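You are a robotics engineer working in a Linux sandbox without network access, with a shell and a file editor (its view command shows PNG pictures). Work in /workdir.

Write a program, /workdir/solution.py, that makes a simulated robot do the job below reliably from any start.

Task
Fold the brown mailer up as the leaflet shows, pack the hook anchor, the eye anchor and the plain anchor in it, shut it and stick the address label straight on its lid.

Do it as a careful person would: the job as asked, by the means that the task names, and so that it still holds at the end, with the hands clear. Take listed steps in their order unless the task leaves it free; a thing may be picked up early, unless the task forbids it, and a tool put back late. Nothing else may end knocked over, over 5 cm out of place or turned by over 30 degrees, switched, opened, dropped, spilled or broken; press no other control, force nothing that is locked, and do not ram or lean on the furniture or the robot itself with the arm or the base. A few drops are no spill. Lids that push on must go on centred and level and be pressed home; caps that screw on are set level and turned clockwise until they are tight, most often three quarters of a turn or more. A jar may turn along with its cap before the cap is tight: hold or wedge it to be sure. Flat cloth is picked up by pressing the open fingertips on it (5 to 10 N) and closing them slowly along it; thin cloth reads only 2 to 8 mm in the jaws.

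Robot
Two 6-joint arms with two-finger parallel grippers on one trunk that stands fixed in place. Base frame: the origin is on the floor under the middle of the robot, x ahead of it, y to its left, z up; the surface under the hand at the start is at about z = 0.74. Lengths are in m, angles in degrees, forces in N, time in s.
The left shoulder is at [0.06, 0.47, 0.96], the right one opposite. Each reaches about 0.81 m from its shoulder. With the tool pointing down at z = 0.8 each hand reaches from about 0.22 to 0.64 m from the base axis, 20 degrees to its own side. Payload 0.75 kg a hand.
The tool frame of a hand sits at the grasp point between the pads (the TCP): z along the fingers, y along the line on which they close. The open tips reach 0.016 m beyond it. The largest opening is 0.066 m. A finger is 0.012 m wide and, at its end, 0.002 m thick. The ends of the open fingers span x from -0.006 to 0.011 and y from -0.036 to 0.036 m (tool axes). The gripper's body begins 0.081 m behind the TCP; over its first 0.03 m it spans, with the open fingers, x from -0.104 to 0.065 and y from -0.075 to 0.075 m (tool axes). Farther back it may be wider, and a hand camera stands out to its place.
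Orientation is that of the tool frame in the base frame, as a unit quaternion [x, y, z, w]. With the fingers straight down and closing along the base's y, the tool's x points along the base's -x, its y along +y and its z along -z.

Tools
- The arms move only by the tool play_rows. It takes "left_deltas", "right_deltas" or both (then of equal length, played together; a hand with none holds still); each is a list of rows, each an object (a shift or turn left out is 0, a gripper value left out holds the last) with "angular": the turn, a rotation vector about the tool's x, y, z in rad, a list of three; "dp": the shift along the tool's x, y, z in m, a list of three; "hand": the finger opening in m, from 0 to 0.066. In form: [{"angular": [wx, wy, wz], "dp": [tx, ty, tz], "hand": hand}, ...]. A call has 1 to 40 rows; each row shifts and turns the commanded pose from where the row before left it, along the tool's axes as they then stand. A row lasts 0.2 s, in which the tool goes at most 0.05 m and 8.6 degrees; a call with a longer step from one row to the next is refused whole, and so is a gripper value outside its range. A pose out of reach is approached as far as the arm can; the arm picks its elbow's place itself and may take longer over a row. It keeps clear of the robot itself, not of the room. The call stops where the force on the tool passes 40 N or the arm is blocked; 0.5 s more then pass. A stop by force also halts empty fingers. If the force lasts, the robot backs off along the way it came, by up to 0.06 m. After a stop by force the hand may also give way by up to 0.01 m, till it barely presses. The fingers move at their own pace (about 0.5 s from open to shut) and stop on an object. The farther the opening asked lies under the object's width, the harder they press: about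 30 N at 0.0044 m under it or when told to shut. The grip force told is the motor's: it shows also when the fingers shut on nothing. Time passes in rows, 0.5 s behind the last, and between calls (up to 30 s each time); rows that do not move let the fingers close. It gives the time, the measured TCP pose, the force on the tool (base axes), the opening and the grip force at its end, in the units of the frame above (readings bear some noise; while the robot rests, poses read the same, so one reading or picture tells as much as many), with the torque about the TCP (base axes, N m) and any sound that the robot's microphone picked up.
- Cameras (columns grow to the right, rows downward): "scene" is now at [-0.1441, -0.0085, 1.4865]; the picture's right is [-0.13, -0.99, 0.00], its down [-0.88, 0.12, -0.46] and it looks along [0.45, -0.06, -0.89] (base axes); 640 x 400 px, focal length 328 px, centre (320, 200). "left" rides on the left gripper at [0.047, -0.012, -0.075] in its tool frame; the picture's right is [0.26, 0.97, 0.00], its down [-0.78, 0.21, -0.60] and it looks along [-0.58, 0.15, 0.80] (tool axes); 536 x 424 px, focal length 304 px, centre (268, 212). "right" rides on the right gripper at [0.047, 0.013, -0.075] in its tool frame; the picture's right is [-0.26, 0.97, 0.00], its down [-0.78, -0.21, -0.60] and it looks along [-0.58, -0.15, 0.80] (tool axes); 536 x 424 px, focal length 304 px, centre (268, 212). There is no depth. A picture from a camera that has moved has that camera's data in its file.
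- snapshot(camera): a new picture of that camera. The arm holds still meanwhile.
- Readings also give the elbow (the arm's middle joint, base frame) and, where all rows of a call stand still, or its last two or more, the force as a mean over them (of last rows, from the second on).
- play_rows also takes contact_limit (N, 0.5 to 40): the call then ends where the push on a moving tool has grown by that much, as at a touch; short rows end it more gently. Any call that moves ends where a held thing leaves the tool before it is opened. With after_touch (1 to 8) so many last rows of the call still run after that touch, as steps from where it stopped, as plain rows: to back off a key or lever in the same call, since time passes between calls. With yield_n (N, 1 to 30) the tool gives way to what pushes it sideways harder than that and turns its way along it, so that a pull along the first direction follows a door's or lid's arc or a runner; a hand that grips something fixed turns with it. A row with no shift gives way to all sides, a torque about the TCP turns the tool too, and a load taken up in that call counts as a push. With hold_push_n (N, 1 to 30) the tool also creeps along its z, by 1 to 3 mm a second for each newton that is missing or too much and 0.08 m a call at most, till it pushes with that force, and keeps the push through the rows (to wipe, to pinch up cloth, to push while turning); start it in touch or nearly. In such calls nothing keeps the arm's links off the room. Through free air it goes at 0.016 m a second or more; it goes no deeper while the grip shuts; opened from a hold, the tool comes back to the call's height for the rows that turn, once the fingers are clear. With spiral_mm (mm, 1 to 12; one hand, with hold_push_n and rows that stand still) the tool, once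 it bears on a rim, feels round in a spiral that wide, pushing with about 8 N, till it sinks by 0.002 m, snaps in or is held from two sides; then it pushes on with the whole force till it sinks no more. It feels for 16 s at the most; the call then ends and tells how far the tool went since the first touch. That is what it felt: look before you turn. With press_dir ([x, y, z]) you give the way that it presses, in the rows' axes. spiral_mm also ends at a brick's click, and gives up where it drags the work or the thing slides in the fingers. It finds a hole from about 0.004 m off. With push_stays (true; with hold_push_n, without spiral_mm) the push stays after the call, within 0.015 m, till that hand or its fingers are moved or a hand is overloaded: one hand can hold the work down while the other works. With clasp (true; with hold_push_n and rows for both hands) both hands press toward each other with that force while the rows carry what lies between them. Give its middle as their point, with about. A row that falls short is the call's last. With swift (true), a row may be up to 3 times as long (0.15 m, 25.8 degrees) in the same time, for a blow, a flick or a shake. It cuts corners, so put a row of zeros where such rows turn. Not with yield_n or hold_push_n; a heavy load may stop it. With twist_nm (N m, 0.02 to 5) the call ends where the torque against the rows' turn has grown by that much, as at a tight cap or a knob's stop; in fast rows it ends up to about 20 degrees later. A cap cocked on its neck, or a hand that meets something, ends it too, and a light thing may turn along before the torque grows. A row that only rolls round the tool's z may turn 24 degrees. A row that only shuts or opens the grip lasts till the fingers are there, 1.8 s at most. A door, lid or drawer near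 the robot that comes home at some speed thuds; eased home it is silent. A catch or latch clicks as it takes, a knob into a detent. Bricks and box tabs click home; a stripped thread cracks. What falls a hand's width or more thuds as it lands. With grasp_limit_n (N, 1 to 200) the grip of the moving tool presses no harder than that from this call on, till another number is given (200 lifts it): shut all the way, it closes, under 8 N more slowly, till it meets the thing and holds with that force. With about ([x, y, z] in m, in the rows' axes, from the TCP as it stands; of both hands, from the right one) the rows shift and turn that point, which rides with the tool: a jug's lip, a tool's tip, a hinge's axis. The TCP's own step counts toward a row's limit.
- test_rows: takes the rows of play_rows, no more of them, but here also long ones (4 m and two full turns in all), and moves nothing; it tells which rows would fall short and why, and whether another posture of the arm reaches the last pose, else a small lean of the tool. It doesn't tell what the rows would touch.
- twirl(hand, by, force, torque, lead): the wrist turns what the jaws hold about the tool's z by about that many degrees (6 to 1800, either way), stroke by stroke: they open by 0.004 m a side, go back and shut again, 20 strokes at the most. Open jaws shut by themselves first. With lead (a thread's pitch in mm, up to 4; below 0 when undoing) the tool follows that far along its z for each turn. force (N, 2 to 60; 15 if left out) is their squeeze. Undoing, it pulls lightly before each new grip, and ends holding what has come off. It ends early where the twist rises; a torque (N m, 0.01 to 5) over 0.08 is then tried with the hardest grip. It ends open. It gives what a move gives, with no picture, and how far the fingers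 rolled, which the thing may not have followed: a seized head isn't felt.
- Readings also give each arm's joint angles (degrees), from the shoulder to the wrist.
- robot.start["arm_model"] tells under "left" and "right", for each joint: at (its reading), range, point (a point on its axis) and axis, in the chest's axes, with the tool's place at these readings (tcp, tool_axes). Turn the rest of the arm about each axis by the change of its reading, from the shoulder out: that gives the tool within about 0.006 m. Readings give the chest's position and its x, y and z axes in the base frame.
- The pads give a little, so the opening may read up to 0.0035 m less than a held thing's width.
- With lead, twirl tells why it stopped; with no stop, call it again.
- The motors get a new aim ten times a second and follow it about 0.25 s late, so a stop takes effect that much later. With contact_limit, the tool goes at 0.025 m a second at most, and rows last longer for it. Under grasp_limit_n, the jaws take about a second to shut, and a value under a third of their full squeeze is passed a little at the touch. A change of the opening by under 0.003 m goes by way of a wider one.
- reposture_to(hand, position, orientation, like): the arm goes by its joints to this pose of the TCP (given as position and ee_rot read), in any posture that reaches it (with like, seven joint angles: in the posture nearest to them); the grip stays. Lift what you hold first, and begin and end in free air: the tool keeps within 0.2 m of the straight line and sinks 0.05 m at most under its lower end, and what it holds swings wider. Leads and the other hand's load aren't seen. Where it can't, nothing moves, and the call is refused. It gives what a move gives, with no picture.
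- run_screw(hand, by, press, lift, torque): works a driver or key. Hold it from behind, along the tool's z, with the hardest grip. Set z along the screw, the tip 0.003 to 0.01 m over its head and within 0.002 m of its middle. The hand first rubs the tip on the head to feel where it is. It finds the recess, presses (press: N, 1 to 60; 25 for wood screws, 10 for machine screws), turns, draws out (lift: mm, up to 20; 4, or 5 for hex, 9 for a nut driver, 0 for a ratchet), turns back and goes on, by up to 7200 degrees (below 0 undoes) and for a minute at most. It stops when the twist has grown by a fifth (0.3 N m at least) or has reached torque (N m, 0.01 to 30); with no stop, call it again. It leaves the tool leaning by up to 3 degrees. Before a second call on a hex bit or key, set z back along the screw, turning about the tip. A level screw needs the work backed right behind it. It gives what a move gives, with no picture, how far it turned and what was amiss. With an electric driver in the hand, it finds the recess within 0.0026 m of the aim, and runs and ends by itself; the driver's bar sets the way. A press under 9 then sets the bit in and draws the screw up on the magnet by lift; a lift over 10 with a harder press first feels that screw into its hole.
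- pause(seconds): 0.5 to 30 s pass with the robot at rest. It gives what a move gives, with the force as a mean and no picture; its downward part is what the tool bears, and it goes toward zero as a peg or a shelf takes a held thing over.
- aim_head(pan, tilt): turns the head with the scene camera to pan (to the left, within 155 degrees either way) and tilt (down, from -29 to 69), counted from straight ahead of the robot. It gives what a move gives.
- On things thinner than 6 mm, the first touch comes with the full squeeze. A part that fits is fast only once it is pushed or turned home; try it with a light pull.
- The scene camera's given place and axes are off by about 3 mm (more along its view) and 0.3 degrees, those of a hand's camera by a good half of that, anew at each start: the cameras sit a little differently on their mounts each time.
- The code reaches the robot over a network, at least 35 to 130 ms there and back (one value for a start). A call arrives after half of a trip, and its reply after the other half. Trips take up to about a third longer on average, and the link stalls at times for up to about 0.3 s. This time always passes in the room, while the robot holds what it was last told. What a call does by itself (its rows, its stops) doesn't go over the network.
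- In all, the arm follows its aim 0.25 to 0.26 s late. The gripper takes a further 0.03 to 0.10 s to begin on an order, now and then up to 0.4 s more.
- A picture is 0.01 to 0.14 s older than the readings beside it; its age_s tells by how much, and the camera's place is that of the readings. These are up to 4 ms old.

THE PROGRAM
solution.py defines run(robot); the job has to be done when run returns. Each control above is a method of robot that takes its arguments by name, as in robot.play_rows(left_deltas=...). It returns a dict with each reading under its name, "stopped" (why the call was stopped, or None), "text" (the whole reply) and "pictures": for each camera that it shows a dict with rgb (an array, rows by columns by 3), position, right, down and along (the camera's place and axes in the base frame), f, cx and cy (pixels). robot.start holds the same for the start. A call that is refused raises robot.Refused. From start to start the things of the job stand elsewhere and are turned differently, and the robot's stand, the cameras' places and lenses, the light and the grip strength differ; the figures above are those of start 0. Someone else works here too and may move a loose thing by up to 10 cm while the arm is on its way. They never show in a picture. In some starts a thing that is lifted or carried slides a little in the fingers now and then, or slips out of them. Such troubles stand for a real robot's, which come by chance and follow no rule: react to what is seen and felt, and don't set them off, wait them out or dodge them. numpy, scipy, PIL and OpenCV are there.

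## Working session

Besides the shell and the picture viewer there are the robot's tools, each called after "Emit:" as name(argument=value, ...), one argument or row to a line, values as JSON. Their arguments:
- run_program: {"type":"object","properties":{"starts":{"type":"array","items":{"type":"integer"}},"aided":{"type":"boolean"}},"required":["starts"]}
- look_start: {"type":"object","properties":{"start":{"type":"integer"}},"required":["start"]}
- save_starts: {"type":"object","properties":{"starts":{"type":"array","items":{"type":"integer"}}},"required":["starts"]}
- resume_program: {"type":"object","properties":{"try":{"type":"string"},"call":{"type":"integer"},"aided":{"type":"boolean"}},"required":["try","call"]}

Start 0 reads:
clock: 0.0
left_position: [0.2838, 0.0557, 1.0388]
left_ee_rot: [0.002, 1.0, 0.011, -0.005]
left_ft_force: [0.0, 0.3, -0.9]
left_torque: [0.01, -0.05, 0.0]
left_width: 0.0661
left_grip_force: 0.1
left_joint angles: [61.6, 24.2, 0.0, 60.2, 0.0, 97.0, 61.4]
left_elbow: [0.1412, 0.3169, 1.2077]
right_position: [0.3732, -0.3161, 1.0765]
right_ee_rot: [-0.001, 1.0, -0.004, -0.009]
right_ft_force: [-0.8, -0.6, 0.9]
right_torque: [0.01, 0.01, 0.02]
right_width: 0.0661
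right_grip_force: 0.0
right_joint angles: [26.2, -1.2, 0.0, 88.3, 0.0, 94.0, 26.0]
right_elbow: [0.1087, -0.4466, 1.2591]
chest position: [0.0, 0.0002, 0.96]
chest axes: [[1.0, 0.0, 0.0], [0.0, 1.0, 0.0], [0.0, 0.0, 1.0]]
head pan, tilt: [-7.7, 62.7]
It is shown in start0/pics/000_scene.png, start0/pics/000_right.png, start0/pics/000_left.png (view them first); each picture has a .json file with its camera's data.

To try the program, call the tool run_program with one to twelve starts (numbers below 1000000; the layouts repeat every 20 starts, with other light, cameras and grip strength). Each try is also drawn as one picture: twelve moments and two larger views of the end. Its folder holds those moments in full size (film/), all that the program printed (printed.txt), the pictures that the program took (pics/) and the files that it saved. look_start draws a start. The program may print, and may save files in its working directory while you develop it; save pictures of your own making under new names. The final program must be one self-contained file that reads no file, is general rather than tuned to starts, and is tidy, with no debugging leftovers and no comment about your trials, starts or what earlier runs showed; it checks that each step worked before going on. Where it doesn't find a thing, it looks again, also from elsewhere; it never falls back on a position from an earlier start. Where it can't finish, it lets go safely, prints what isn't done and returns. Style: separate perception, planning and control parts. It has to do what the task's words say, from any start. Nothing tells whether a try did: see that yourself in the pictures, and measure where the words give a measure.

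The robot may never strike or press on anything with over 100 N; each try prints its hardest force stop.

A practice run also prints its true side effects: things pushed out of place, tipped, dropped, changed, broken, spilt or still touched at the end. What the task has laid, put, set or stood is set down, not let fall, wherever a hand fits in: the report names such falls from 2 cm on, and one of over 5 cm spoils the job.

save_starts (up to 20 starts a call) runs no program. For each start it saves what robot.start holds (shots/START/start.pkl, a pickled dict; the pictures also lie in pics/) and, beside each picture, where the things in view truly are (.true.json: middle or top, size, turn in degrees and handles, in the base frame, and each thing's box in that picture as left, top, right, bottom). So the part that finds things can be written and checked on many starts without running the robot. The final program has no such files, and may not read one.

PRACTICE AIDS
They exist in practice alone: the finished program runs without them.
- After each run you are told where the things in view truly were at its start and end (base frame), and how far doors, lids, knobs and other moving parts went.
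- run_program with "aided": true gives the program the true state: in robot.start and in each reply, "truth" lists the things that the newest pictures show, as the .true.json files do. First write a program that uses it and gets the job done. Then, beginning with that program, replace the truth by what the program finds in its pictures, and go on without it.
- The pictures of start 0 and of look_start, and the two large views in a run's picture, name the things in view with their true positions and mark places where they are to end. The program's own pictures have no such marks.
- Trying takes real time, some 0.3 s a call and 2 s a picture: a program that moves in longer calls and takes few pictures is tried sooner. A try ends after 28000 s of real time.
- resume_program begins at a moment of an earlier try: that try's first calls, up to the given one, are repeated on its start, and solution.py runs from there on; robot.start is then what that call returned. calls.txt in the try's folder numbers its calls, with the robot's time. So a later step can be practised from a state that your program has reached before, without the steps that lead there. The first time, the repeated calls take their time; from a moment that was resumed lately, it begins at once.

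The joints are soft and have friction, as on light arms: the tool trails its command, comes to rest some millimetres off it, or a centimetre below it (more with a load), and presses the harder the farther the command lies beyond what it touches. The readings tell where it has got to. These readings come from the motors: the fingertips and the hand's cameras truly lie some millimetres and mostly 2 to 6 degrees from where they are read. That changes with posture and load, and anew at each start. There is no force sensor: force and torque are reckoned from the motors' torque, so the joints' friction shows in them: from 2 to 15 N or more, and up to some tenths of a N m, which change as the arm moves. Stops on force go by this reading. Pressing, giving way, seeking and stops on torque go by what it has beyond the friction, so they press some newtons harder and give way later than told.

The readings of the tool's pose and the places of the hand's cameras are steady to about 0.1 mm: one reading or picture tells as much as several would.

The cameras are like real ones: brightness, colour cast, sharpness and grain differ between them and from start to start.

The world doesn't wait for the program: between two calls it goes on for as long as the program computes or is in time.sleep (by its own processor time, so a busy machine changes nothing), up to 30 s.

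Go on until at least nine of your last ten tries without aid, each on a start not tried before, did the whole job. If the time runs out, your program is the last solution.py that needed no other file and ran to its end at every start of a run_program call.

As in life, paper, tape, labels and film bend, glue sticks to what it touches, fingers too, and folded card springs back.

```bash
cd /workdir; ls -laR . | head -60; cat start0/pics/*.json; nproc; free -g; python3 -c "import numpy, scipy, cv2, PIL; print(numpy.__version__, scipy.__version__, cv2.__version__, PIL.__version__)"; pip list 2>/dev/null
```

```text
.:
total 16
drwxr-xr-x  4 agent agent 4096 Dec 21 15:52 .
drwxr-xr-x 22 root  root  4096 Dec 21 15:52 ..
drwxr-xr-x  2 agent agent 4096 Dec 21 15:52 pics
drwxr-xr-x  3 agent agent 4096 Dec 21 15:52 start0

./pics:
total 8
drwxr-xr-x 2 agent agent 4096 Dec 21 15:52 .
drwxr-xr-x 4 agent agent 4096 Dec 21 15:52 ..

./start0:
total 12
drwxr-xr-x 3 agent agent 4096 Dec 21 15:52 .
drwxr-xr-x 4 agent agent 4096 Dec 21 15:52 ..
drwxr-xr-x 2 agent agent 4096 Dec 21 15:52 pics

./start0/pics:
total 884
drwxr-xr-x 2 agent agent   4096 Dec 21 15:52 .
drwxr-xr-x 3 agent agent   4096 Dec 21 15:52 ..
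-rw-r--r-- 1 agent agent    198 Jan  1  1970 000_left.json
-rw-r--r-- 1 agent agent 279116 Jan  1  1970 000_left.png
-rw-r--r-- 1 agent agent    201 Jan  1  1970 000_right.json
-rw-r--r-- 1 agent agent 264235 Jan  1  1970 000_right.png
-rw-r--r-- 1 agent agent    200 Jan  1  1970 000_scene.json
-rw-r--r-- 1 agent agent 332964 Jan  1  1970 000_scene.png
{"position": [0.2375, 0.0419, 1.1145], "right": [-0.2526, 0.9673, 0.0223], "down": [0.7825, 0.1907, 0.5927], "along": [0.5692, 0.1672, -0.8051], "f": 304.5, "cx": 268.0, "cy": 212.0, "age_s": 0.018}{"position": [0.3277, -0.3023, 1.1528], "right": [0.2534, 0.9673, -0.0128], "down": [0.7856, -0.1981, 0.5861], "along": [0.5644, -0.1585, -0.8102], "f": 304.5, "cx": 268.0, "cy": 212.0, "age_s": 0.016}{"position": [-0.1441, -0.0085, 1.4865], "right": [-0.1342, -0.991, 0.0], "down": [-0.8809, 0.1193, -0.4581], "along": [0.4539, -0.0615, -0.8889], "f": 327.7, "cx": 320.0, "cy": 200.0, "age_s": 0.033}2
               total        used        free      shared  buff/cache   available
Mem:               3           0           3           0           0           3
Swap:              0           0           0
2.3.5 1.16.1 4.12.0 12.3.0
```

View /workdir/start0/pics/000_scene.png

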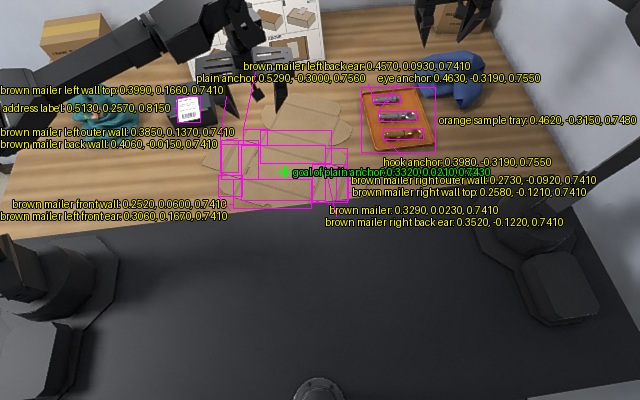

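View /workdir/start0/pics/000_right.png

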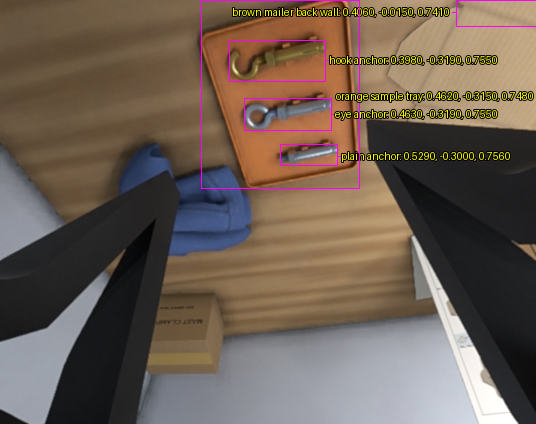

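View /workdir/start0/pics/000_left.png

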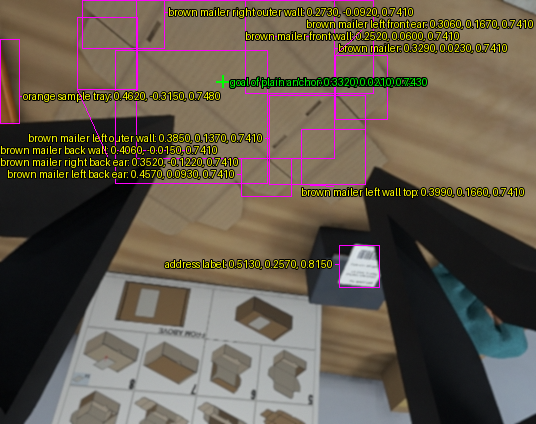

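Emit:
save_starts(
  starts=[0,1,2,3,4,5,6,7,8,9,10,11,12,13,14,15,16,17,18,19],
)

```text
shots/0: start.pkl, pics/000_scene.true.json, pics/000_right.true.json, pics/000_left.true.json
shots/1: start.pkl, pics/000_scene.true.json, pics/000_right.true.json, pics/000_left.true.json
shots/2: start.pkl, pics/000_scene.true.json, pics/000_right.true.json, pics/000_left.true.json
shots/3: start.pkl, pics/000_scene.true.json, pics/000_right.true.json, pics/000_left.true.json
shots/4: start.pkl, pics/000_scene.true.json, pics/000_right.true.json, pics/000_left.true.json
shots/5: start.pkl, pics/000_scene.true.json, pics/000_right.true.json, pics/000_left.true.json
shots/6: start.pkl, pics/000_scene.true.json, pics/000_right.true.json, pics/000_left.true.json
shots/7: start.pkl, pics/000_scene.true.json, pics/000_right.true.json, pics/000_left.true.json
shots/8: start.pkl, pics/000_scene.true.json, pics/000_right.true.json, pics/000_left.true.json
shots/9: start.pkl, pics/000_scene.true.json, pics/000_right.true.json, pics/000_left.true.json
shots/10: start.pkl, pics/000_scene.true.json, pics/000_right.true.json, pics/000_left.true.json
shots/11: start.pkl, pics/000_scene.true.json, pics/000_right.true.json, pics/000_left.true.json
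shots/12: start.pkl, pics/000_scene.true.json, pics/000_right.true.json, pics/000_left.true.json
shots/13: start.pkl, pics/000_scene.true.json, pics/000_right.true.json, pics/000_left.true.json
shots/14: start.pkl, pics/000_scene.true.json, pics/000_right.true.json, pics/000_left.true.json
shots/15: start.pkl, pics/000_scene.true.json, pics/000_right.true.json, pics/000_left.true.json
shots/16: start.pkl, pics/000_scene.true.json, pics/000_right.true.json, pics/000_left.true.json
shots/17: start.pkl, pics/000_scene.true.json, pics/000_right.true.json, pics/000_left.true.json
shots/18: start.pkl, pics/000_scene.true.json, pics/000_right.true.json, pics/000_left.true.json
shots/19: start.pkl, pics/000_scene.true.json, pics/000_right.true.json, pics/000_left.true.json
```

```bash
cd /workdir; ls -R shots/0; cat shots/0/pics/000_scene.true.json; echo; python3 -c "
import pickle
d=pickle.load(open('shots/0/start.pkl','rb'))
for k,v in d.items():
    if k=='pictures':
        for c,p in v.items(): print(c,{a:(b.shape if hasattr(b,'shape') and b.ndim>1 else b) for a,b in p.items()})
    else: print(k,':',v)
"
```

```text
shots/0:
pics
start.pkl

shots/0/pics:
000_left.json
000_left.png
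000_left.true.json
000_right.json
000_right.png
000_right.true.json
000_scene.json
000_scene.png
000_scene.true.json
{"time_s": 0.0, "things": [{"name": "brown mailer", "centre": [0.329, 0.023, 0.741], "size": [0.196, 0.113, 0.003], "yaw": -116.0, "tilt": 0, "foot_top_z": [0.74, 0.743], "box": [241, 145, 325, 200]}, {"name": "hook anchor", "centre": [0.398, -0.319, 0.755], "size": [0.116, 0.038, 0.021], "yaw": -89.0, "tilt": 8, "foot_top_z": [0.736, 0.773], "box": [383, 128, 423, 139]}, {"name": "brown mailer inside", "top": [0.332, 0.021, 0.743], "size": [0.152, 0.086], "yaw": -116.0}, {"name": "eye anchor", "centre": [0.463, -0.319, 0.755], "size": [0.116, 0.04, 0.021], "yaw": -90.0, "tilt": 8, "foot_top_z": [0.736, 0.773], "box": [378, 111, 416, 121]}, {"name": "plain anchor", "centre": [0.529, -0.3, 0.756], "size": [0.08, 0.02, 0.021], "yaw": -90.0, "tilt": 5, "foot_top_z": [0.745, 0.767], "box": [372, 95, 400, 103]}, {"name": "address label", "centre": [0.513, 0.257, 0.815], "size": [0.055, 0.08, 0.0], "yaw": -82.0, "tilt": 0, "foot_top_z": [0.815, 0.816], "box": [177, 96, 200, 122]}, {"name": "brown mailer front wall", "centre": [0.252, 0.06, 0.741], "moves": "turns", "axis": [0.44, 0.9, 0.0], "pivot": [0.278, 0.048, 0.741], "now": 0.0, "shut_open": [90.0, 0.0], "box": [233, 179, 311, 208]}, {"name": "brown mailer left front ear", "centre": [0.306, 0.167, 0.741], "handles": [[0.318, 0.183, 0.741]], "moves": "turns", "axis": [0.9, -0.44, 0.0], "pivot": [0.293, 0.146, 0.741], "now": -0.0, "shut_open": [90.0, 0.0], "box": [218, 175, 242, 196]}, {"name": "brown mailer left outer wall", "centre": [0.385, 0.137, 0.741], "moves": "turns", "axis": [0.9, -0.44, 0.0], "pivot": [0.372, 0.111, 0.741], "now": -0.0, "shut_open": [90.0, 0.0], "box": [221, 140, 258, 179]}, {"name":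 "brown mailer back wall", "centre": [0.406, -0.015, 0.741], "moves": "turns", "axis": [-0.44, -0.9, 0.0], "pivot": [0.379, -0.002, 0.741], "now": -0.0, "shut_open": [90.0, 0.0], "box": [260, 130, 331, 163]}, {"name": "brown mailer right outer wall", "centre": [0.273, -0.092, 0.741], "moves": "turns", "axis": [-0.9, 0.44, 0.0], "pivot": [0.286, -0.066, 0.741], "now": -0.0, "shut_open": [90.0, 0.0], "box": [312, 164, 347, 202]}, {"name": "brown mailer left wall top", "centre": [0.399, 0.166, 0.741], "moves": "turns", "axis": [0.9, -0.44, 0.0], "pivot": [0.397, 0.163, 0.741], "now": 0.0, "shut_open": [90.0, 0.0], "box": [220, 140, 238, 172]}, {"name": "brown mailer right wall top", "centre": [0.258, -0.121, 0.741], "moves": "turns", "axis": [-0.9, 0.44, 0.0], "pivot": [0.26, -0.118, 0.741], "now": 0.0, "shut_open": [90.0, 0.0], "box": [336, 170, 348, 200]}, {"name": "orange sample tray", "centre": [0.462, -0.315, 0.748], "size": [0.17, 0.215, 0.016], "yaw": -90.0, "tilt": 0, "foot_top_z": [0.74, 0.756], "box": [361, 87, 435, 152]}, {"name": "brown mailer left back ear", "centre": [0.457, 0.093, 0.741], "handles": [[0.462, 0.113, 0.741]], "moves": "turns", "axis": [0.9, -0.44, 0.0], "pivot": [0.448, 0.07, 0.741], "now": 0.0, "shut_open": [90.0, 0.0], "box": [243, 129, 267, 145]}, {"name": "brown mailer right back ear", "centre": [0.352, -0.122, 0.741], "handles": [[0.34, -0.138, 0.741]], "moves": "turns", "axis": [-0.9, 0.44, 0.0], "pivot": [0.364, -0.1, 0.741], "now": 0.0, "shut_open": [90.0, 0.0], "box": [325, 148, 347, 168]}]}
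stopped : None
text : clock: 0.0
left_position: [0.2838, 0.0557, 1.0388]
left_ee_rot: [0.002, 1.0, 0.011, -0.005]
left_ft_force: [0.0, 0.3, -0.9]
left_torque: [0.01, -0.05, 0.0]
left_width: 0.0661
left_grip_force: 0.1
left_joint angles: [61.6, 24.2, 0.0, 60.2, 0.0, 97.0, 61.4]
left_elbow: [0.1412, 0.3169, 1.2077]
right_position: [0.3732, -0.3161, 1.0765]
right_ee_rot: [-0.001, 1.0, -0.004, -0.009]
right_ft_force: [-0.8, -0.6, 0.9]
right_torque: [0.01, 0.01, 0.02]
right_width: 0.0661
right_grip_force: 0.0
right_joint angles: [26.2, -1.2, 0.0, 88.3, 0.0, 94.0, 26.0]
right_elbow: [0.1087, -0.4466, 1.2591]
chest position: [0.0, 0.0002, 0.96]
chest axes: [[1.0, 0.0, 0.0], [0.0, 1.0, 0.0], [0.0, 0.0, 1.0]]
head pan, tilt: [-7.7, 62.7]
clock : 0.0
left_position : [0.2838, 0.0557, 1.0388]
left_ee_rot : [0.002, 1.0, 0.011, -0.005]
left_ft_force : [0.0, 0.3, -0.9]
left_torque : [0.01, -0.05, 0.0]
left_width : 0.0661
left_grip_force : 0.1
left_joint angles : [61.6, 24.2, 0.0, 60.2, 0.0, 97.0, 61.4]
left_elbow : [0.1412, 0.3169, 1.2077]
right_position : [0.3732, -0.3161, 1.0765]
right_ee_rot : [-0.001, 1.0, -0.004, -0.009]
right_ft_force : [-0.8, -0.6, 0.9]
right_torque : [0.01, 0.01, 0.02]
right_width : 0.0661
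right_grip_force : 0.0
right_joint angles : [26.2, -1.2, 0.0, 88.3, 0.0, 94.0, 26.0]
right_elbow : [0.1087, -0.4466, 1.2591]
chest position : [0.0, 0.0002, 0.96]
chest axes : [[1.0, 0.0, 0.0], [0.0, 1.0, 0.0], [0.0, 0.0, 1.0]]
head pan, tilt : [-7.7, 62.7]
scene {'position': array([-0.1441, -0.0085,  1.4865]), 'right': array([-0.1342, -0.991 ,  0.    ]), 'down': array([-0.8809,  0.1193, -0.4581]), 'along': array([ 0.4539, -0.0615, -0.8889]), 'f': 327.7, 'cx': 320.0, 'cy': 200.0, 'age_s': 0.033, 'rgb': (400, 640, 3)}
right {'position': array([ 0.3277, -0.3023,  1.1528]), 'right': array([ 0.2534,  0.9673, -0.0128]), 'down': array([ 0.7856, -0.1981,  0.5861]), 'along': array([ 0.5644, -0.1585, -0.8102]), 'f': 304.5, 'cx': 268.0, 'cy': 212.0, 'age_s': 0.016, 'rgb': (424, 536, 3)}
left {'position': array([0.2375, 0.0419, 1.1145]), 'right': array([-0.2526,  0.9673,  0.0223]), 'down': array([0.7825, 0.1907, 0.5927]), 'along': array([ 0.5692,  0.1672, -0.8051]), 'f': 304.5, 'cx': 268.0, 'cy': 212.0, 'age_s': 0.018, 'rgb': (424, 536, 3)}
arm_model : {'left': {'at': [61.62, 24.19, 0.0, 60.24, 0.04, 96.96, 61.36], 'range': [[-175.0, 175.0], [-104.0, 70.0], [0.0, 0.0], [2.0, 178.0], [-175.0, 175.0], [-105.0, 126.0], [-175.0, 175.0]], 'point': [[0.06, 0.47, -0.0481], [0.06, 0.47, 0.0], [0.06, 0.47, 0.0], [0.1442, 0.3141, 0.2493], [0.2388, 0.1389, 0.2687], [0.2861, 0.0514, 0.2784], [0.2849, 0.0536, 0.1737]], 'axis': [[0.0, 0.0, -1.0], [0.8798, 0.4753, 0.0], [0.0, 0.0, 0.0], [0.8798, 0.4753, 0.0], [-0.473, 0.8757, -0.0972], [0.8799, 0.4752, -0.0006], [0.012, -0.021, 0.9997]], 'slides': [False, False, False, False, False, False, False], 'tcp': [0.2838, 0.0556, 0.0787], 'tool_axes': [[-0.9999, 0.0037, 0.0113], [0.004, 0.9998, 0.0209], [-0.0113, 0.021, -0.9997]]}, 'right': {'at': [26.19,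 -1.18, 0.0, 88.3, 0.0, 94.02, 26.04], 'range': [[-175.0, 175.0], [-104.0, 70.0], [0.0, 0.0], [2.0, 178.0], [-175.0, 175.0], [-105.0, 126.0], [-175.0, 175.0]], 'point': [[0.06, -0.47, -0.048], [0.06, -0.47, 0.0], [0.06, -0.47, 0.0], [0.1079, -0.4464, 0.3012], [0.2871, -0.3583, 0.3112], [0.3767, -0.3142, 0.3162], [0.3749, -0.3151, 0.2115]], 'axis': [[0.0, 0.0, 1.0], [-0.4414, 0.8973, 0.0], [0.0, 0.0, 0.0], [-0.4414, 0.8973, 0.0], [0.8962, 0.4408, 0.0502], [-0.4414, 0.8973, -0.0001], [-0.0178, -0.0088, -0.9998]], 'slides': [False, False, False, False, False, False, False], 'tcp': [0.3733, -0.316, 0.1165], 'tool_axes': [[-0.9999, -0.0018, 0.017], [-0.0019, 1.0, -0.0088], [-0.017, -0.0088, -0.9998]]}}
```

```bash
cd /workdir; cat > /workdir/mont.py <<'E'
import sys
from PIL import Image
def mont(files,out,cols=2,scale=1.0,crop=None):
    ims=[Image.open(f).convert('RGB') for f in files]
    if crop: ims=[i.crop(crop) for i in ims]
    ims=[i.resize((int(i.width*scale),int(i.height*scale)),Image.LANCZOS) for i in ims]
    w=max(i.width for i in ims);h=max(i.height for i in ims)
    rows=(len(ims)+cols-1)//cols
    M=Image.new('RGB',(w*cols,h*rows))
    for k,i in enumerate(ims): M.paste(i,((k%cols)*w,(k//cols)*h))
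    M.save(out)
if __name__=='__main__':
    mont(sys.argv[4:],sys.argv[1],int(sys.argv[2]),float(sys.argv[3]))
E
mkdir -p v; python3 -c "
from mont import mont
mont([f'shots/{i}/pics/000_scene.png' for i in range(10)],'v/a.png',3,1.0,(0,0,640,270))
mont([f'shots/{i}/pics/000_scene.png' for i in range(10,20)],'v/b.png',3,1.0,(0,0,640,270))
"
python3 -c "
import json,glob
for i in range(20):
    T={}
    for c in ['scene','left','right']:
        for t in json.load(open(f'shots/{i}/pics/000_{c}.true.json'))['things']: T[t['name']]=t
    print(i)
    for n,t in T.items():
        if 'moves' not in t: print('   ',n,t.get('centre',t.get('top')),t['size'],t['yaw'])
    print('   parts',[n[13:] for n,t in T.items() if 'moves' in t])
"
```

```text
0
    brown mailer [0.329, 0.023, 0.741] [0.196, 0.113, 0.003] -116.0
    hook anchor [0.398, -0.319, 0.755] [0.116, 0.038, 0.021] -89.0
    brown mailer inside [0.332, 0.021, 0.743] [0.152, 0.086] -116.0
    eye anchor [0.463, -0.319, 0.755] [0.116, 0.04, 0.021] -90.0
    plain anchor [0.529, -0.3, 0.756] [0.08, 0.02, 0.021] -90.0
    address label [0.513, 0.257, 0.815] [0.055, 0.08, 0.0] -82.0
    orange sample tray [0.462, -0.315, 0.748] [0.17, 0.215, 0.016] -90.0
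   parts ['front wall', 'left front ear', 'left outer wall', 'back wall', 'right outer wall', 'left wall top', 'right wall top', 'left back ear', 'right back ear']
1
    brown mailer [0.25, -0.057, 0.741] [0.196, 0.113, 0.003] -83.0
    hook anchor [0.346, -0.369, 0.755] [0.116, 0.038, 0.021] -90.0
    brown mailer inside [0.254, -0.057, 0.743] [0.152, 0.086] -83.0
    eye anchor [0.411, -0.369, 0.755] [0.116, 0.04, 0.021] -90.0
    plain anchor [0.477, -0.35, 0.756] [0.08, 0.02, 0.021] -90.0
    address label [0.419, 0.263, 0.815] [0.055, 0.08, 0.0] -95.0
    orange sample tray [0.41, -0.365, 0.748] [0.17, 0.215, 0.016] -90.0Traceback (most recent call last):
  File "<string>", line 9, in <module>
    if 'moves' not in t: print('   ',n,t.get('centre',t.get('top')),t['size'],t['yaw'])
                                                                    ~^^^^^^^^
KeyError: 'size'
```

View /workdir/v/a.png

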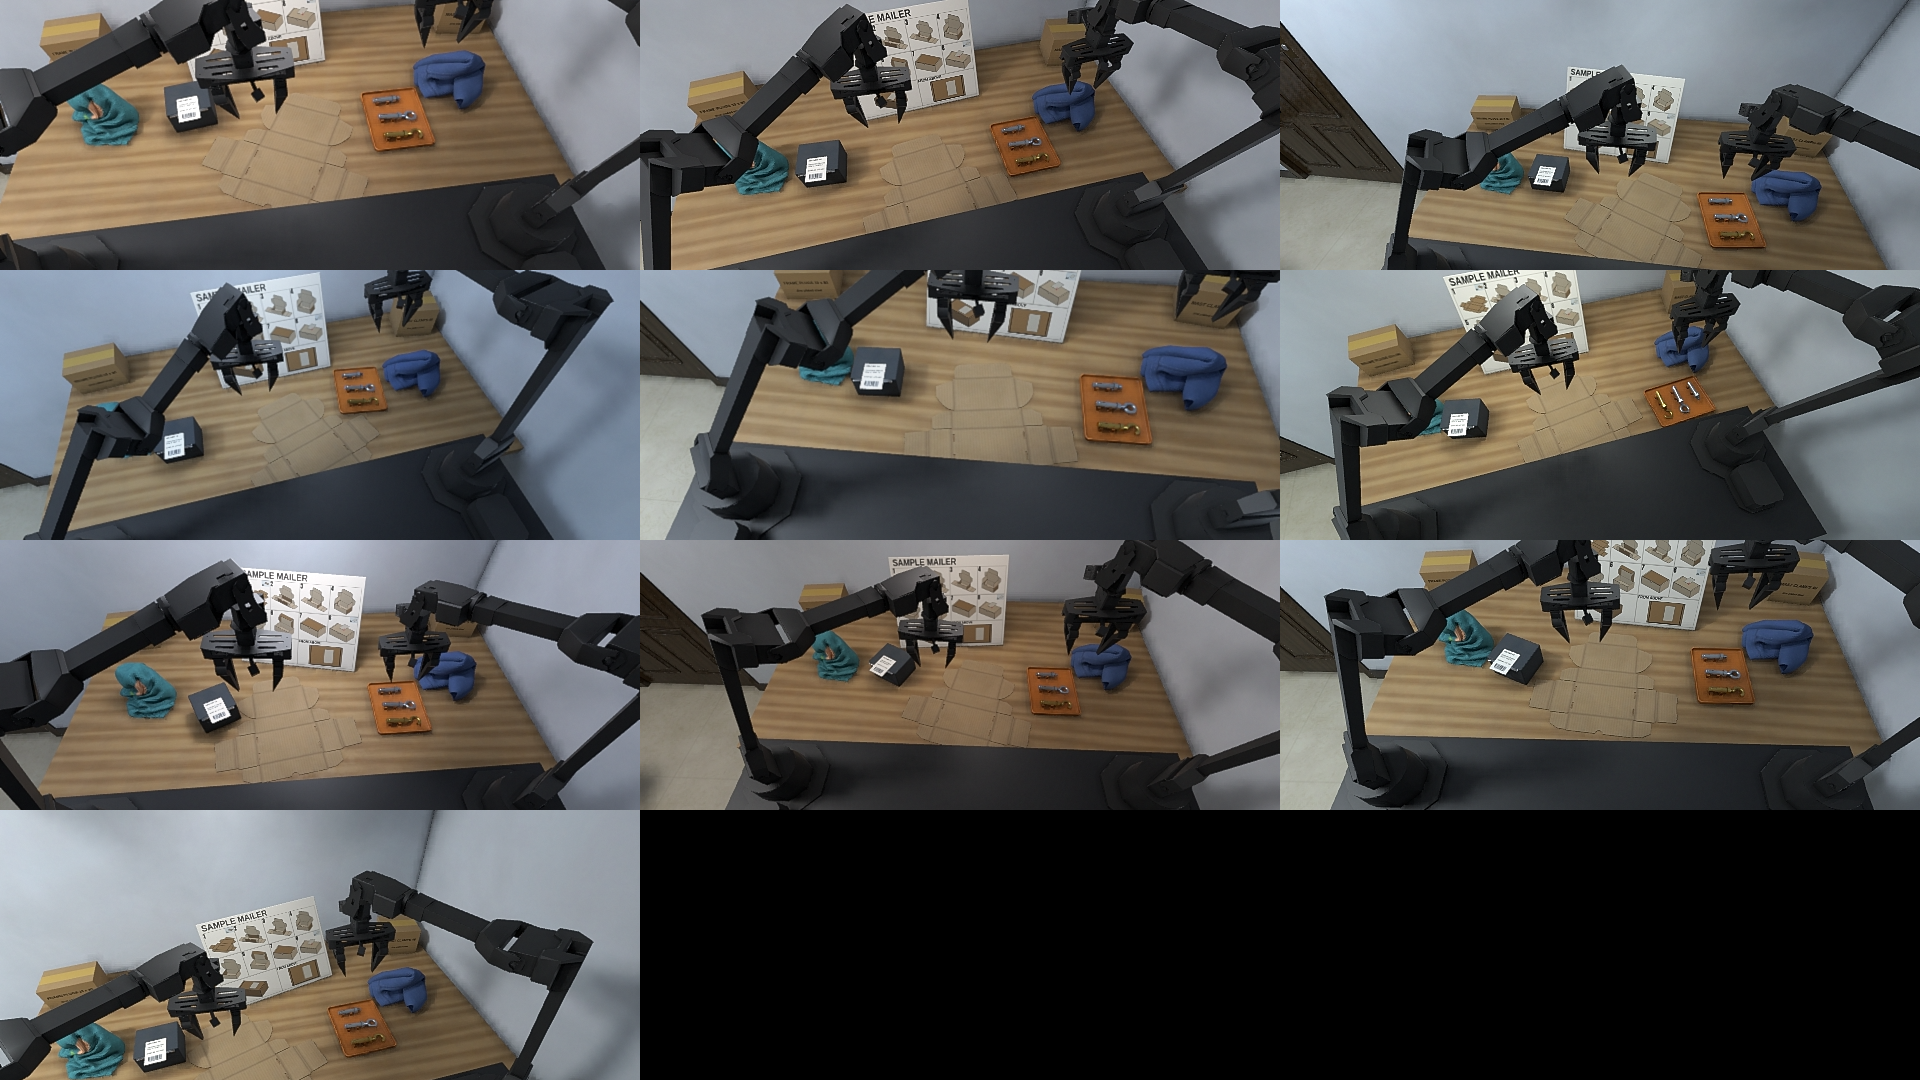

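View /workdir/v/b.png

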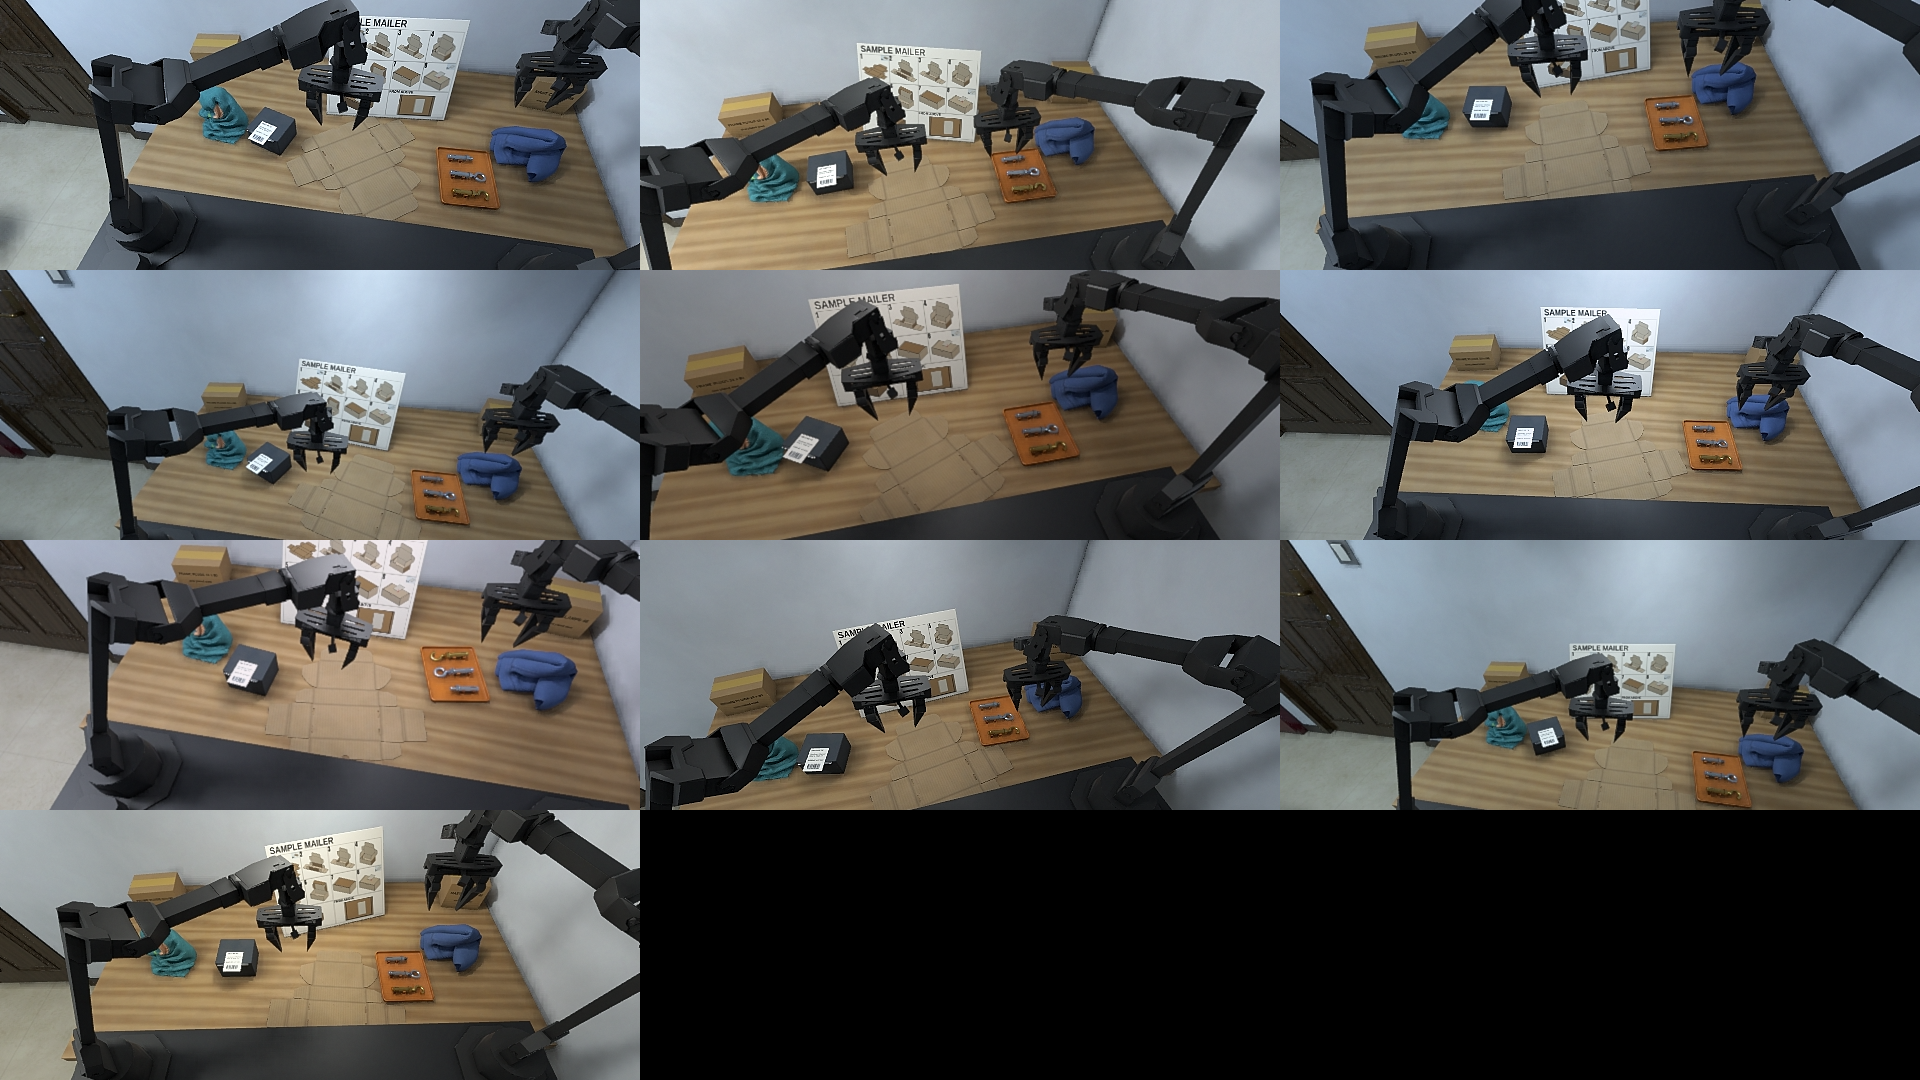

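```bash
cd /workdir; python3 -c "
import json,glob,pickle
allp={}
for i in range(20):
    T={}
    for c in ['scene','left','right']:
        for t in json.load(open(f'shots/{i}/pics/000_{c}.true.json'))['things']: T[t['name']]=t
    d=pickle.load(open(f'shots/{i}/start.pkl','rb'))
    s=f'{i:2d} '
    for n in ['brown mailer','address label','orange sample tray','hook anchor']:
        t=T.get(n)
        s+=f\" {n.split()[-1]} {t['centre']} {t['yaw']}\" if t else f' {n} none'
    print(s, d['chest position'], d['pictures']['scene']['position'], d['pictures']['scene']['f'],d['pictures']['left']['f'])
    for n,t in T.items():
        allp.setdefault(n,[]).append((i,t))
for n,l in allp.items(): print(n,len(l),l[0])
"
```

```text
 0  mailer [0.329, 0.023, 0.741] -116.0 label [0.513, 0.257, 0.815] -82.0 tray [0.462, -0.315, 0.748] -90.0 anchor [0.398, -0.319, 0.755] -89.0 [0.0, 0.0002, 0.96] [-0.1441 -0.0085  1.4865] 327.7 304.5
 1  mailer [0.25, -0.057, 0.741] -83.0 label [0.419, 0.263, 0.815] -95.0 tray [0.41, -0.365, 0.748] -90.0 anchor [0.346, -0.369, 0.755] -90.0 [-0.0001, -0.0001, 0.9601] [-0.1435 -0.0157  1.4883] 293.5 304.5
 2  mailer [0.304, -0.033, 0.741] -114.0 label [0.463, 0.268, 0.815] -92.0 tray [0.406, -0.355, 0.748] -84.0 anchor [0.342, -0.365, 0.755] -84.0 [0.0, -0.0001, 0.96] [-0.1333  0.0088  1.4983] 271.6 304.5
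 3  mailer [0.285, -0.124, 0.741] -71.0 label [0.383, 0.292, 0.815] -90.0 tray [0.517, -0.342, 0.748] -99.0 anchor [0.452, -0.336, 0.755] -99.0 [-0.0001, -0.0001, 0.96] [-0.1452 -0.0159  1.4867] 266.8 304.5
 4  mailer [0.264, -0.036, 0.741] -83.0 label [0.406, 0.279, 0.815] -88.0 tray [0.41, -0.365, 0.748] -90.0 anchor [0.346, -0.369, 0.755] -90.0 [-0.0002, 0.0001, 0.96] [-0.1468  0.0053  1.4838] 328.2 304.5
 5  mailer [0.3, -0.077, 0.741] -81.0 label [0.382, 0.304, 0.815] -102.0 tray [0.313, -0.451, 0.748] -176.0 anchor [0.305, -0.387, 0.755] -176.0 [-0.0, -0.0001, 0.96] [-0.1527 -0.016   1.4807] 244.6 304.5
 6  mailer [0.348, 0.049, 0.741] -81.0 label [0.434, 0.255, 0.815] -65.0 tray [0.46, -0.315, 0.748] -90.0 anchor [0.396, -0.319, 0.755] -90.0 [-0.0003, -0.0001, 0.9599] [-0.1372 -0.0057  1.4933] 290.5 304.5
 7  mailer [0.323, -0.001, 0.741] -104.0 label [0.49, 0.299, 0.815] -118.0 orange sample tray none anchor [0.396, -0.319, 0.755] -90.0 [-0.0, -0.0001, 0.9601] [-0.1432  0.0025  1.4869] 251.2 304.5
 8  mailer [0.357, 0.003, 0.741] -96.0 label [0.437, 0.296, 0.815] -114.0 orange sample tray none anchor [0.396, -0.369, 0.755] -90.0 [0.0001, -0.0002, 0.9602] [-0.1452  0.0018  1.485 ] 293.3 304.5
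 9  mailer [0.341, 0.05, 0.741] -73.0 label [0.469, 0.3, 0.815] -86.0 orange sample tray none anchor [0.396, -0.319, 0.755] -90.0 [-0.0, -0.0, 0.9601] [-0.1296 -0.0204  1.507 ] 300.7 304.5
10  mailer [0.461, -0.001, 0.741] 125.0 label [0.428, 0.286, 0.815] -109.0 tray [0.409, -0.365, 0.748] -88.0 anchor [0.344, -0.371, 0.755] -88.0 [0.0002, -0.0, 0.96] [-0.1431  0.0103  1.4877] 278.2 304.5
11  mailer [0.325, 0.035, 0.741] -82.0 label [0.494, 0.303, 0.815] -85.0 tray [0.46, -0.315, 0.748] -90.0 anchor [0.396, -0.319, 0.755] -90.0 [-0.0001, -0.0001, 0.9602] [-0.1354 -0.0114  1.4961] 292.9 304.5
12  mailer [0.31, 0.018, 0.741] -84.0 label [0.512, 0.29, 0.815] -96.0 orange sample tray none anchor [0.396, -0.319, 0.755] -90.0 [-0.0, 0.0001, 0.96] [-0.1457 -0.0061  1.4848] 285.9 304.5
13  mailer [0.346, -0.023, 0.741] -105.0 label [0.46, 0.323, 0.815] -117.0 tray [0.46, -0.315, 0.748] -90.0 anchor [0.396, -0.319, 0.755] -90.0 [-0.0001, -0.0001, 0.9601] [-0.1297  0.0115  1.5038] 262.7 304.5
14  mailer [0.303, -0.048, 0.741] -66.0 label [0.436, 0.296, 0.815] -123.0 tray [0.41, -0.365, 0.748] -90.0 anchor [0.346, -0.369, 0.755] -90.0 [0.0, -0.0001, 0.96] [-0.1392 -0.0137  1.4923] 318.3 304.5
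15  mailer [0.32, -0.047, 0.741] -75.0 label [0.394, 0.27, 0.815] -88.0 tray [0.447, -0.367, 0.748] -89.0 anchor [0.382, -0.371, 0.755] -89.0 [0.0001, 0.0002, 0.9601] [-0.1383  0.0032  1.4918] 266.4 304.5
16  mailer [0.335, 0.02, 0.741] -83.0 label [0.395, 0.322, 0.815] -98.0 orange sample tray none anchor [0.628, -0.264, 0.755] 100.0 [0.0001, 0.0001, 0.96] [-0.1425  0.0116  1.4885] 313.9 304.5
17  mailer [0.291, -0.071, 0.741] -81.0 label [0.414, 0.286, 0.815] -103.0 tray [0.482, -0.314, 0.748] -93.0 anchor [0.418, -0.313, 0.755] -93.0 [-0.0, 0.0, 0.9599] [-0.1349 -0.019   1.4986] 276.7 304.5
18  mailer [0.323, -0.007, 0.741] -89.0 label [0.493, 0.302, 0.815] -59.0 orange sample tray none anchor [0.396, -0.319, 0.755] -90.0 [-0.0001, -0.0, 0.96] [-0.1282  0.0123  1.5063] 262.0 304.5
19  mailer [0.255, -0.074, 0.741] -95.0 label [0.43, 0.26, 0.815] -91.0 tray [0.41, -0.315, 0.748] -90.0 anchor [0.346, -0.319, 0.755] -90.0 [-0.0001, 0.0, 0.9601] [-0.141  -0.0022  1.4889] 262.1 304.5
brown mailer 20 (0, {'name': 'brown mailer', 'centre': [0.329, 0.023, 0.741], 'size': [0.196, 0.113, 0.003], 'yaw': -116.0, 'tilt': 0, 'foot_top_z': [0.74, 0.743]})
hook anchor 20 (0, {'name': 'hook anchor', 'centre': [0.398, -0.319, 0.755], 'size': [0.116, 0.038, 0.021], 'yaw': -89.0, 'tilt': 8, 'foot_top_z': [0.736, 0.773], 'box': [229, 40, 325, 81]})
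brown mailer inside 20 (0, {'name': 'brown mailer inside', 'top': [0.332, 0.021, 0.743], 'size': [0.152, 0.086], 'yaw': -116.0})
eye anchor 20 (0, {'name': 'eye anchor', 'centre': [0.463, -0.319, 0.755], 'size': [0.116, 0.04, 0.021], 'yaw': -90.0, 'tilt': 8, 'foot_top_z': [0.736, 0.773], 'box': [244, 98, 331, 130]})
plain anchor 20 (0, {'name': 'plain anchor', 'centre': [0.529, -0.3, 0.756], 'size': [0.08, 0.02, 0.021], 'yaw': -90.0, 'tilt': 5, 'foot_top_z': [0.745, 0.767], 'box': [280, 144, 337, 165]})
address label 20 (0, {'name': 'address label', 'centre': [0.513, 0.257, 0.815], 'size': [0.055, 0.08, 0.0], 'yaw': -82.0, 'tilt': 0, 'foot_top_z': [0.815, 0.816]})
brown mailer front wall 13 (0, {'name': 'brown mailer front wall', 'centre': [0.252, 0.06, 0.741], 'moves': 'turns', 'axis': [0.44, 0.9, 0.0], 'pivot': [0.278, 0.048, 0.741], 'now': 0.0, 'shut_open': [90.0, 0.0]})
brown mailer left front ear 12 (0, {'name': 'brown mailer left front ear', 'centre': [0.306, 0.167, 0.741], 'handles': [[0.318, 0.183, 0.741]], 'moves': 'turns', 'axis': [0.9, -0.44, 0.0], 'pivot': [0.293, 0.146, 0.741], 'now': -0.0, 'shut_open': [90.0, 0.0]})
brown mailer left outer wall 19 (0, {'name': 'brown mailer left outer wall', 'centre': [0.385, 0.137, 0.741], 'moves': 'turns', 'axis': [0.9, -0.44, 0.0], 'pivot': [0.372, 0.111, 0.741], 'now': -0.0, 'shut_open': [90.0, 0.0]})
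brown mailer back wall 17 (0, {'name': 'brown mailer back wall', 'centre': [0.406, -0.015, 0.741], 'moves': 'turns', 'axis': [-0.44, -0.9, 0.0], 'pivot': [0.379, -0.002, 0.741], 'now': -0.0, 'shut_open': [90.0, 0.0], 'box': [456, 0, 536, 26]})
brown mailer right outer wall 11 (0, {'name': 'brown mailer right outer wall', 'centre': [0.273, -0.092, 0.741], 'moves': 'turns', 'axis': [-0.9, 0.44, 0.0], 'pivot': [0.286, -0.066, 0.741], 'now': -0.0, 'shut_open': [90.0, 0.0]})
brown mailer left wall top 18 (0, {'name': 'brown mailer left wall top', 'centre': [0.399, 0.166, 0.741], 'moves': 'turns', 'axis': [0.9, -0.44, 0.0], 'pivot': [0.397, 0.163, 0.741], 'now': 0.0, 'shut_open': [90.0, 0.0]})
brown mailer right wall top 8 (0, {'name': 'brown mailer right wall top', 'centre': [0.258, -0.121, 0.741], 'moves': 'turns', 'axis': [-0.9, 0.44, 0.0], 'pivot': [0.26, -0.118, 0.741], 'now': 0.0, 'shut_open': [90.0, 0.0]})
orange sample tray 14 (0, {'name': 'orange sample tray', 'centre': [0.462, -0.315, 0.748], 'size': [0.17, 0.215, 0.016], 'yaw': -90.0, 'tilt': 0, 'foot_top_z': [0.74, 0.756], 'box': [201, 0, 359, 188]})
brown mailer left back ear 17 (0, {'name': 'brown mailer left back ear', 'centre': [0.457, 0.093, 0.741], 'handles': [[0.462, 0.113, 0.741]], 'moves': 'turns', 'axis': [0.9, -0.44, 0.0], 'pivot': [0.448, 0.07, 0.741], 'now': 0.0, 'shut_open': [90.0, 0.0]})
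brown mailer right back ear 8 (0, {'name': 'brown mailer right back ear', 'centre': [0.352, -0.122, 0.741], 'handles': [[0.34, -0.138, 0.741]], 'moves': 'turns', 'axis': [-0.9, 0.44, 0.0], 'pivot': [0.364, -0.1, 0.741], 'now': 0.0, 'shut_open': [90.0, 0.0]})
brown mailer left lid wing 13 (1, {'name': 'brown mailer left lid wing', 'centre': [0.406, 0.07, 0.741], 'handles': [[0.416, 0.091, 0.741]], 'moves': 'turns', 'axis': [0.99, 0.12, 0.0], 'pivot': [0.406, 0.049, 0.741], 'now': 0.0, 'shut_open': [90.0, 0.0]})
brown mailer lid 13 (1, {'name': 'brown mailer lid', 'centre': [0.418, -0.037, 0.741], 'moves': 'turns', 'axis': [0.12, -0.99, 0.0], 'pivot': [0.364, -0.044, 0.741], 'now': -0.0, 'shut_open': [90.0, 0.0]})
blue shorts 2 (1, {'name': 'blue shorts', 'centre': [0.532, -0.559, 0.772], 'corners': [[0.611, -0.469, 0.743], [0.475, -0.471, 0.745], [0.461, -0.635, 0.755], [0.637, -0.608, 0.753]], 'top_z': 0.855, 'box': [147, 139, 300, 280]})
brown mailer left inner wall 14 (1, {'name': 'brown mailer left inner wall', 'centre': [0.227, 0.133, 0.741], 'handles': [[0.225, 0.154, 0.741]], 'moves': 'turns', 'axis': [0.99, 0.12, 0.0], 'pivot': [0.231, 0.105, 0.741], 'now': 0.0, 'shut_open': [90.0, 0.0]})
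brown mailer tuck flap 4 (1, {'name': 'brown mailer tuck flap', 'centre': [0.498, -0.028, 0.741], 'handles': [[0.515, -0.026, 0.741]], 'moves': 'turns', 'axis': [0.12, -0.99, 0.0], 'pivot': [0.472, -0.031, 0.741], 'now': -0.0, 'shut_open': [90.0, 0.0]})
brown mailer right lid wing 2 (2, {'name': 'brown mailer right lid wing', 'centre': [0.417, -0.201, 0.741], 'handles': [[0.419, -0.224, 0.741]], 'moves': 'turns', 'axis': [-0.92, 0.4, 0.0], 'pivot': [0.423, -0.18, 0.741], 'now': 0.0, 'shut_open': [90.0, 0.0], 'box': [316, 42, 385, 138]})
brown mailer right inner wall 10 (2, {'name': 'brown mailer right inner wall', 'centre': [0.227, -0.209, 0.741], 'handles': [[0.219, -0.228, 0.741]], 'moves': 'turns', 'axis': [-0.92, 0.4, 0.0], 'pivot': [0.239, -0.183, 0.741], 'now': 0.0, 'shut_open': [90.0, 0.0]})
brown mailer right front ear 4 (6, {'name': 'brown mailer right front ear', 'centre': [0.283, -0.082, 0.741], 'handles': [[0.29, -0.101, 0.741]], 'moves': 'turns', 'axis': [-0.99, -0.15, 0.0], 'pivot': [0.277, -0.058, 0.741], 'now': -0.0, 'shut_open': [90.0, 0.0]})
label feeder 1 (19, {'name': 'label feeder', 'centre': [0.473, 0.26, 0.777], 'size': [0.12, 0.118, 0.075], 'yaw': -91.0, 'tilt': 0, 'foot_top_z': [0.74, 0.815]})
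```

```bash
mkdir -p /workdir/dev; cd /workdir; cat > dev/base0.py <<'E'
import numpy as np, pickle, time
from scipy.spatial.transform import Rotation as Rot
from PIL import Image
np.set_printoptions(precision=4,suppress=True,linewidth=200)
def unit(v):
    v=np.asarray(v,float); return v/np.linalg.norm(v)
def frame(z,y):
    z=unit(z); y=np.asarray(y,float); y=unit(y-z*(y@z)); return np.column_stack([np.cross(y,z),y,z])
DOWN=frame([0,0,-1],[0,1,0])
def rz(d): return Rot.from_euler('z',d,degrees=True).as_matrix()
def ry(d): return Rot.from_euler('y',d,degrees=True).as_matrix()
def rx(d): return Rot.from_euler('x',d,degrees=True).as_matrix()
class Bot:
    def __init__(s,robot):
        s.r=robot; s.last=robot.start
        s.cmd={h:s.meas(h) for h in('left','right')}
    def meas(s,h):
        return np.array(s.last[h+'_position']),Rot.from_quat(s.last[h+'_ee_rot']).as_matrix()
    def rows(s,h,p,R,hand=None,v=0.04,w=7.5):
        p0,R0=s.cmd[h]; rv=Rot.from_matrix(R0.T@R).as_rotvec()
        n=max(1,int(np.ceil(max(np.linalg.norm(p-p0)/v,np.degrees(np.linalg.norm(rv))/w))))
        out=[];Rc=R0
        for i in range(n):
            r={'dp':(Rc.T@(p-p0)/n).tolist(),'angular':(rv/n).tolist()}
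            if hand is not None: r['hand']=hand
            out.append(r); Rc=Rc@Rot.from_rotvec(rv/n).as_matrix()
        return out
    def go(s,h,p,R,hand=None,v=0.04,**k):
        p=np.array(p,float)
        rows=s.rows(h,p,R,hand,v)
        for i in range(0,len(rows),40):
            s.last=s.r.play_rows(**{h+'_deltas':rows[i:i+40]},**k)
        s.cmd[h]=(p,R)
        pm,Rm=s.meas(h)
        print(h,'go',p,'err',pm-p,np.degrees(Rot.from_matrix(Rm@R.T).as_rotvec()),'F',s.last[h+'_ft_force'],s.last['stopped'],s.last[h+'_joint angles'],list(s.last['pictures']))
    def snap(s,c,name):
        s.last=r=s.r.snapshot(camera=c); pickle.dump(r,open(name+'.pkl','wb')); Image.fromarray(r['pictures'][c]['rgb']).save(name+'.png'); return r['pictures'][c]
E
cat dev/base0.py > solution.py; cat >> solution.py <<'E'
def run(robot):
    b=Bot(robot)
    print([a for a in dir(robot)])
    b.go('right',[0.3,-0.4,1.05],DOWN)
    print(b.last['text'])
    b.go('left',[0.42,0.0,0.98],ry(-45)@DOWN)
    b.snap('left','leaf1')
    b.go('left',[0.52,0.0,0.94],ry(-45)@DOWN)
    b.snap('left','leaf2')
    b.go('left',[0.56,0.07,0.92],ry(-45)@DOWN)
    b.snap('left','leaf3')
    b.go('left',[0.56,-0.07,0.92],ry(-45)@DOWN)
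    b.snap('left','leaf4')
    b.go('left',[0.3,0.05,0.98],ry(35)@DOWN)
    b.snap('left','top1')
    b.go('left',[0.3,0.05,0.88],ry(35)@DOWN)
    b.snap('left','top2')
    b.go('left',[0.42,0.26,0.92],ry(10)@DOWN)
    b.snap('left','lab1')
    b.go('left',[0.40,0.26,0.84],ry(-20)@DOWN)
    b.snap('left','lab2')
    b.go('left',[0.3,0.45,1.05],DOWN)
    b.last=robot.aim_head(pan=0,tilt=50)
    print(b.last['text'], list(b.last['pictures']))
    b.snap('scene','sc1')
    print(b.last['text'])
    print(b.last['truth'])
E
```

```text
(no output)
```

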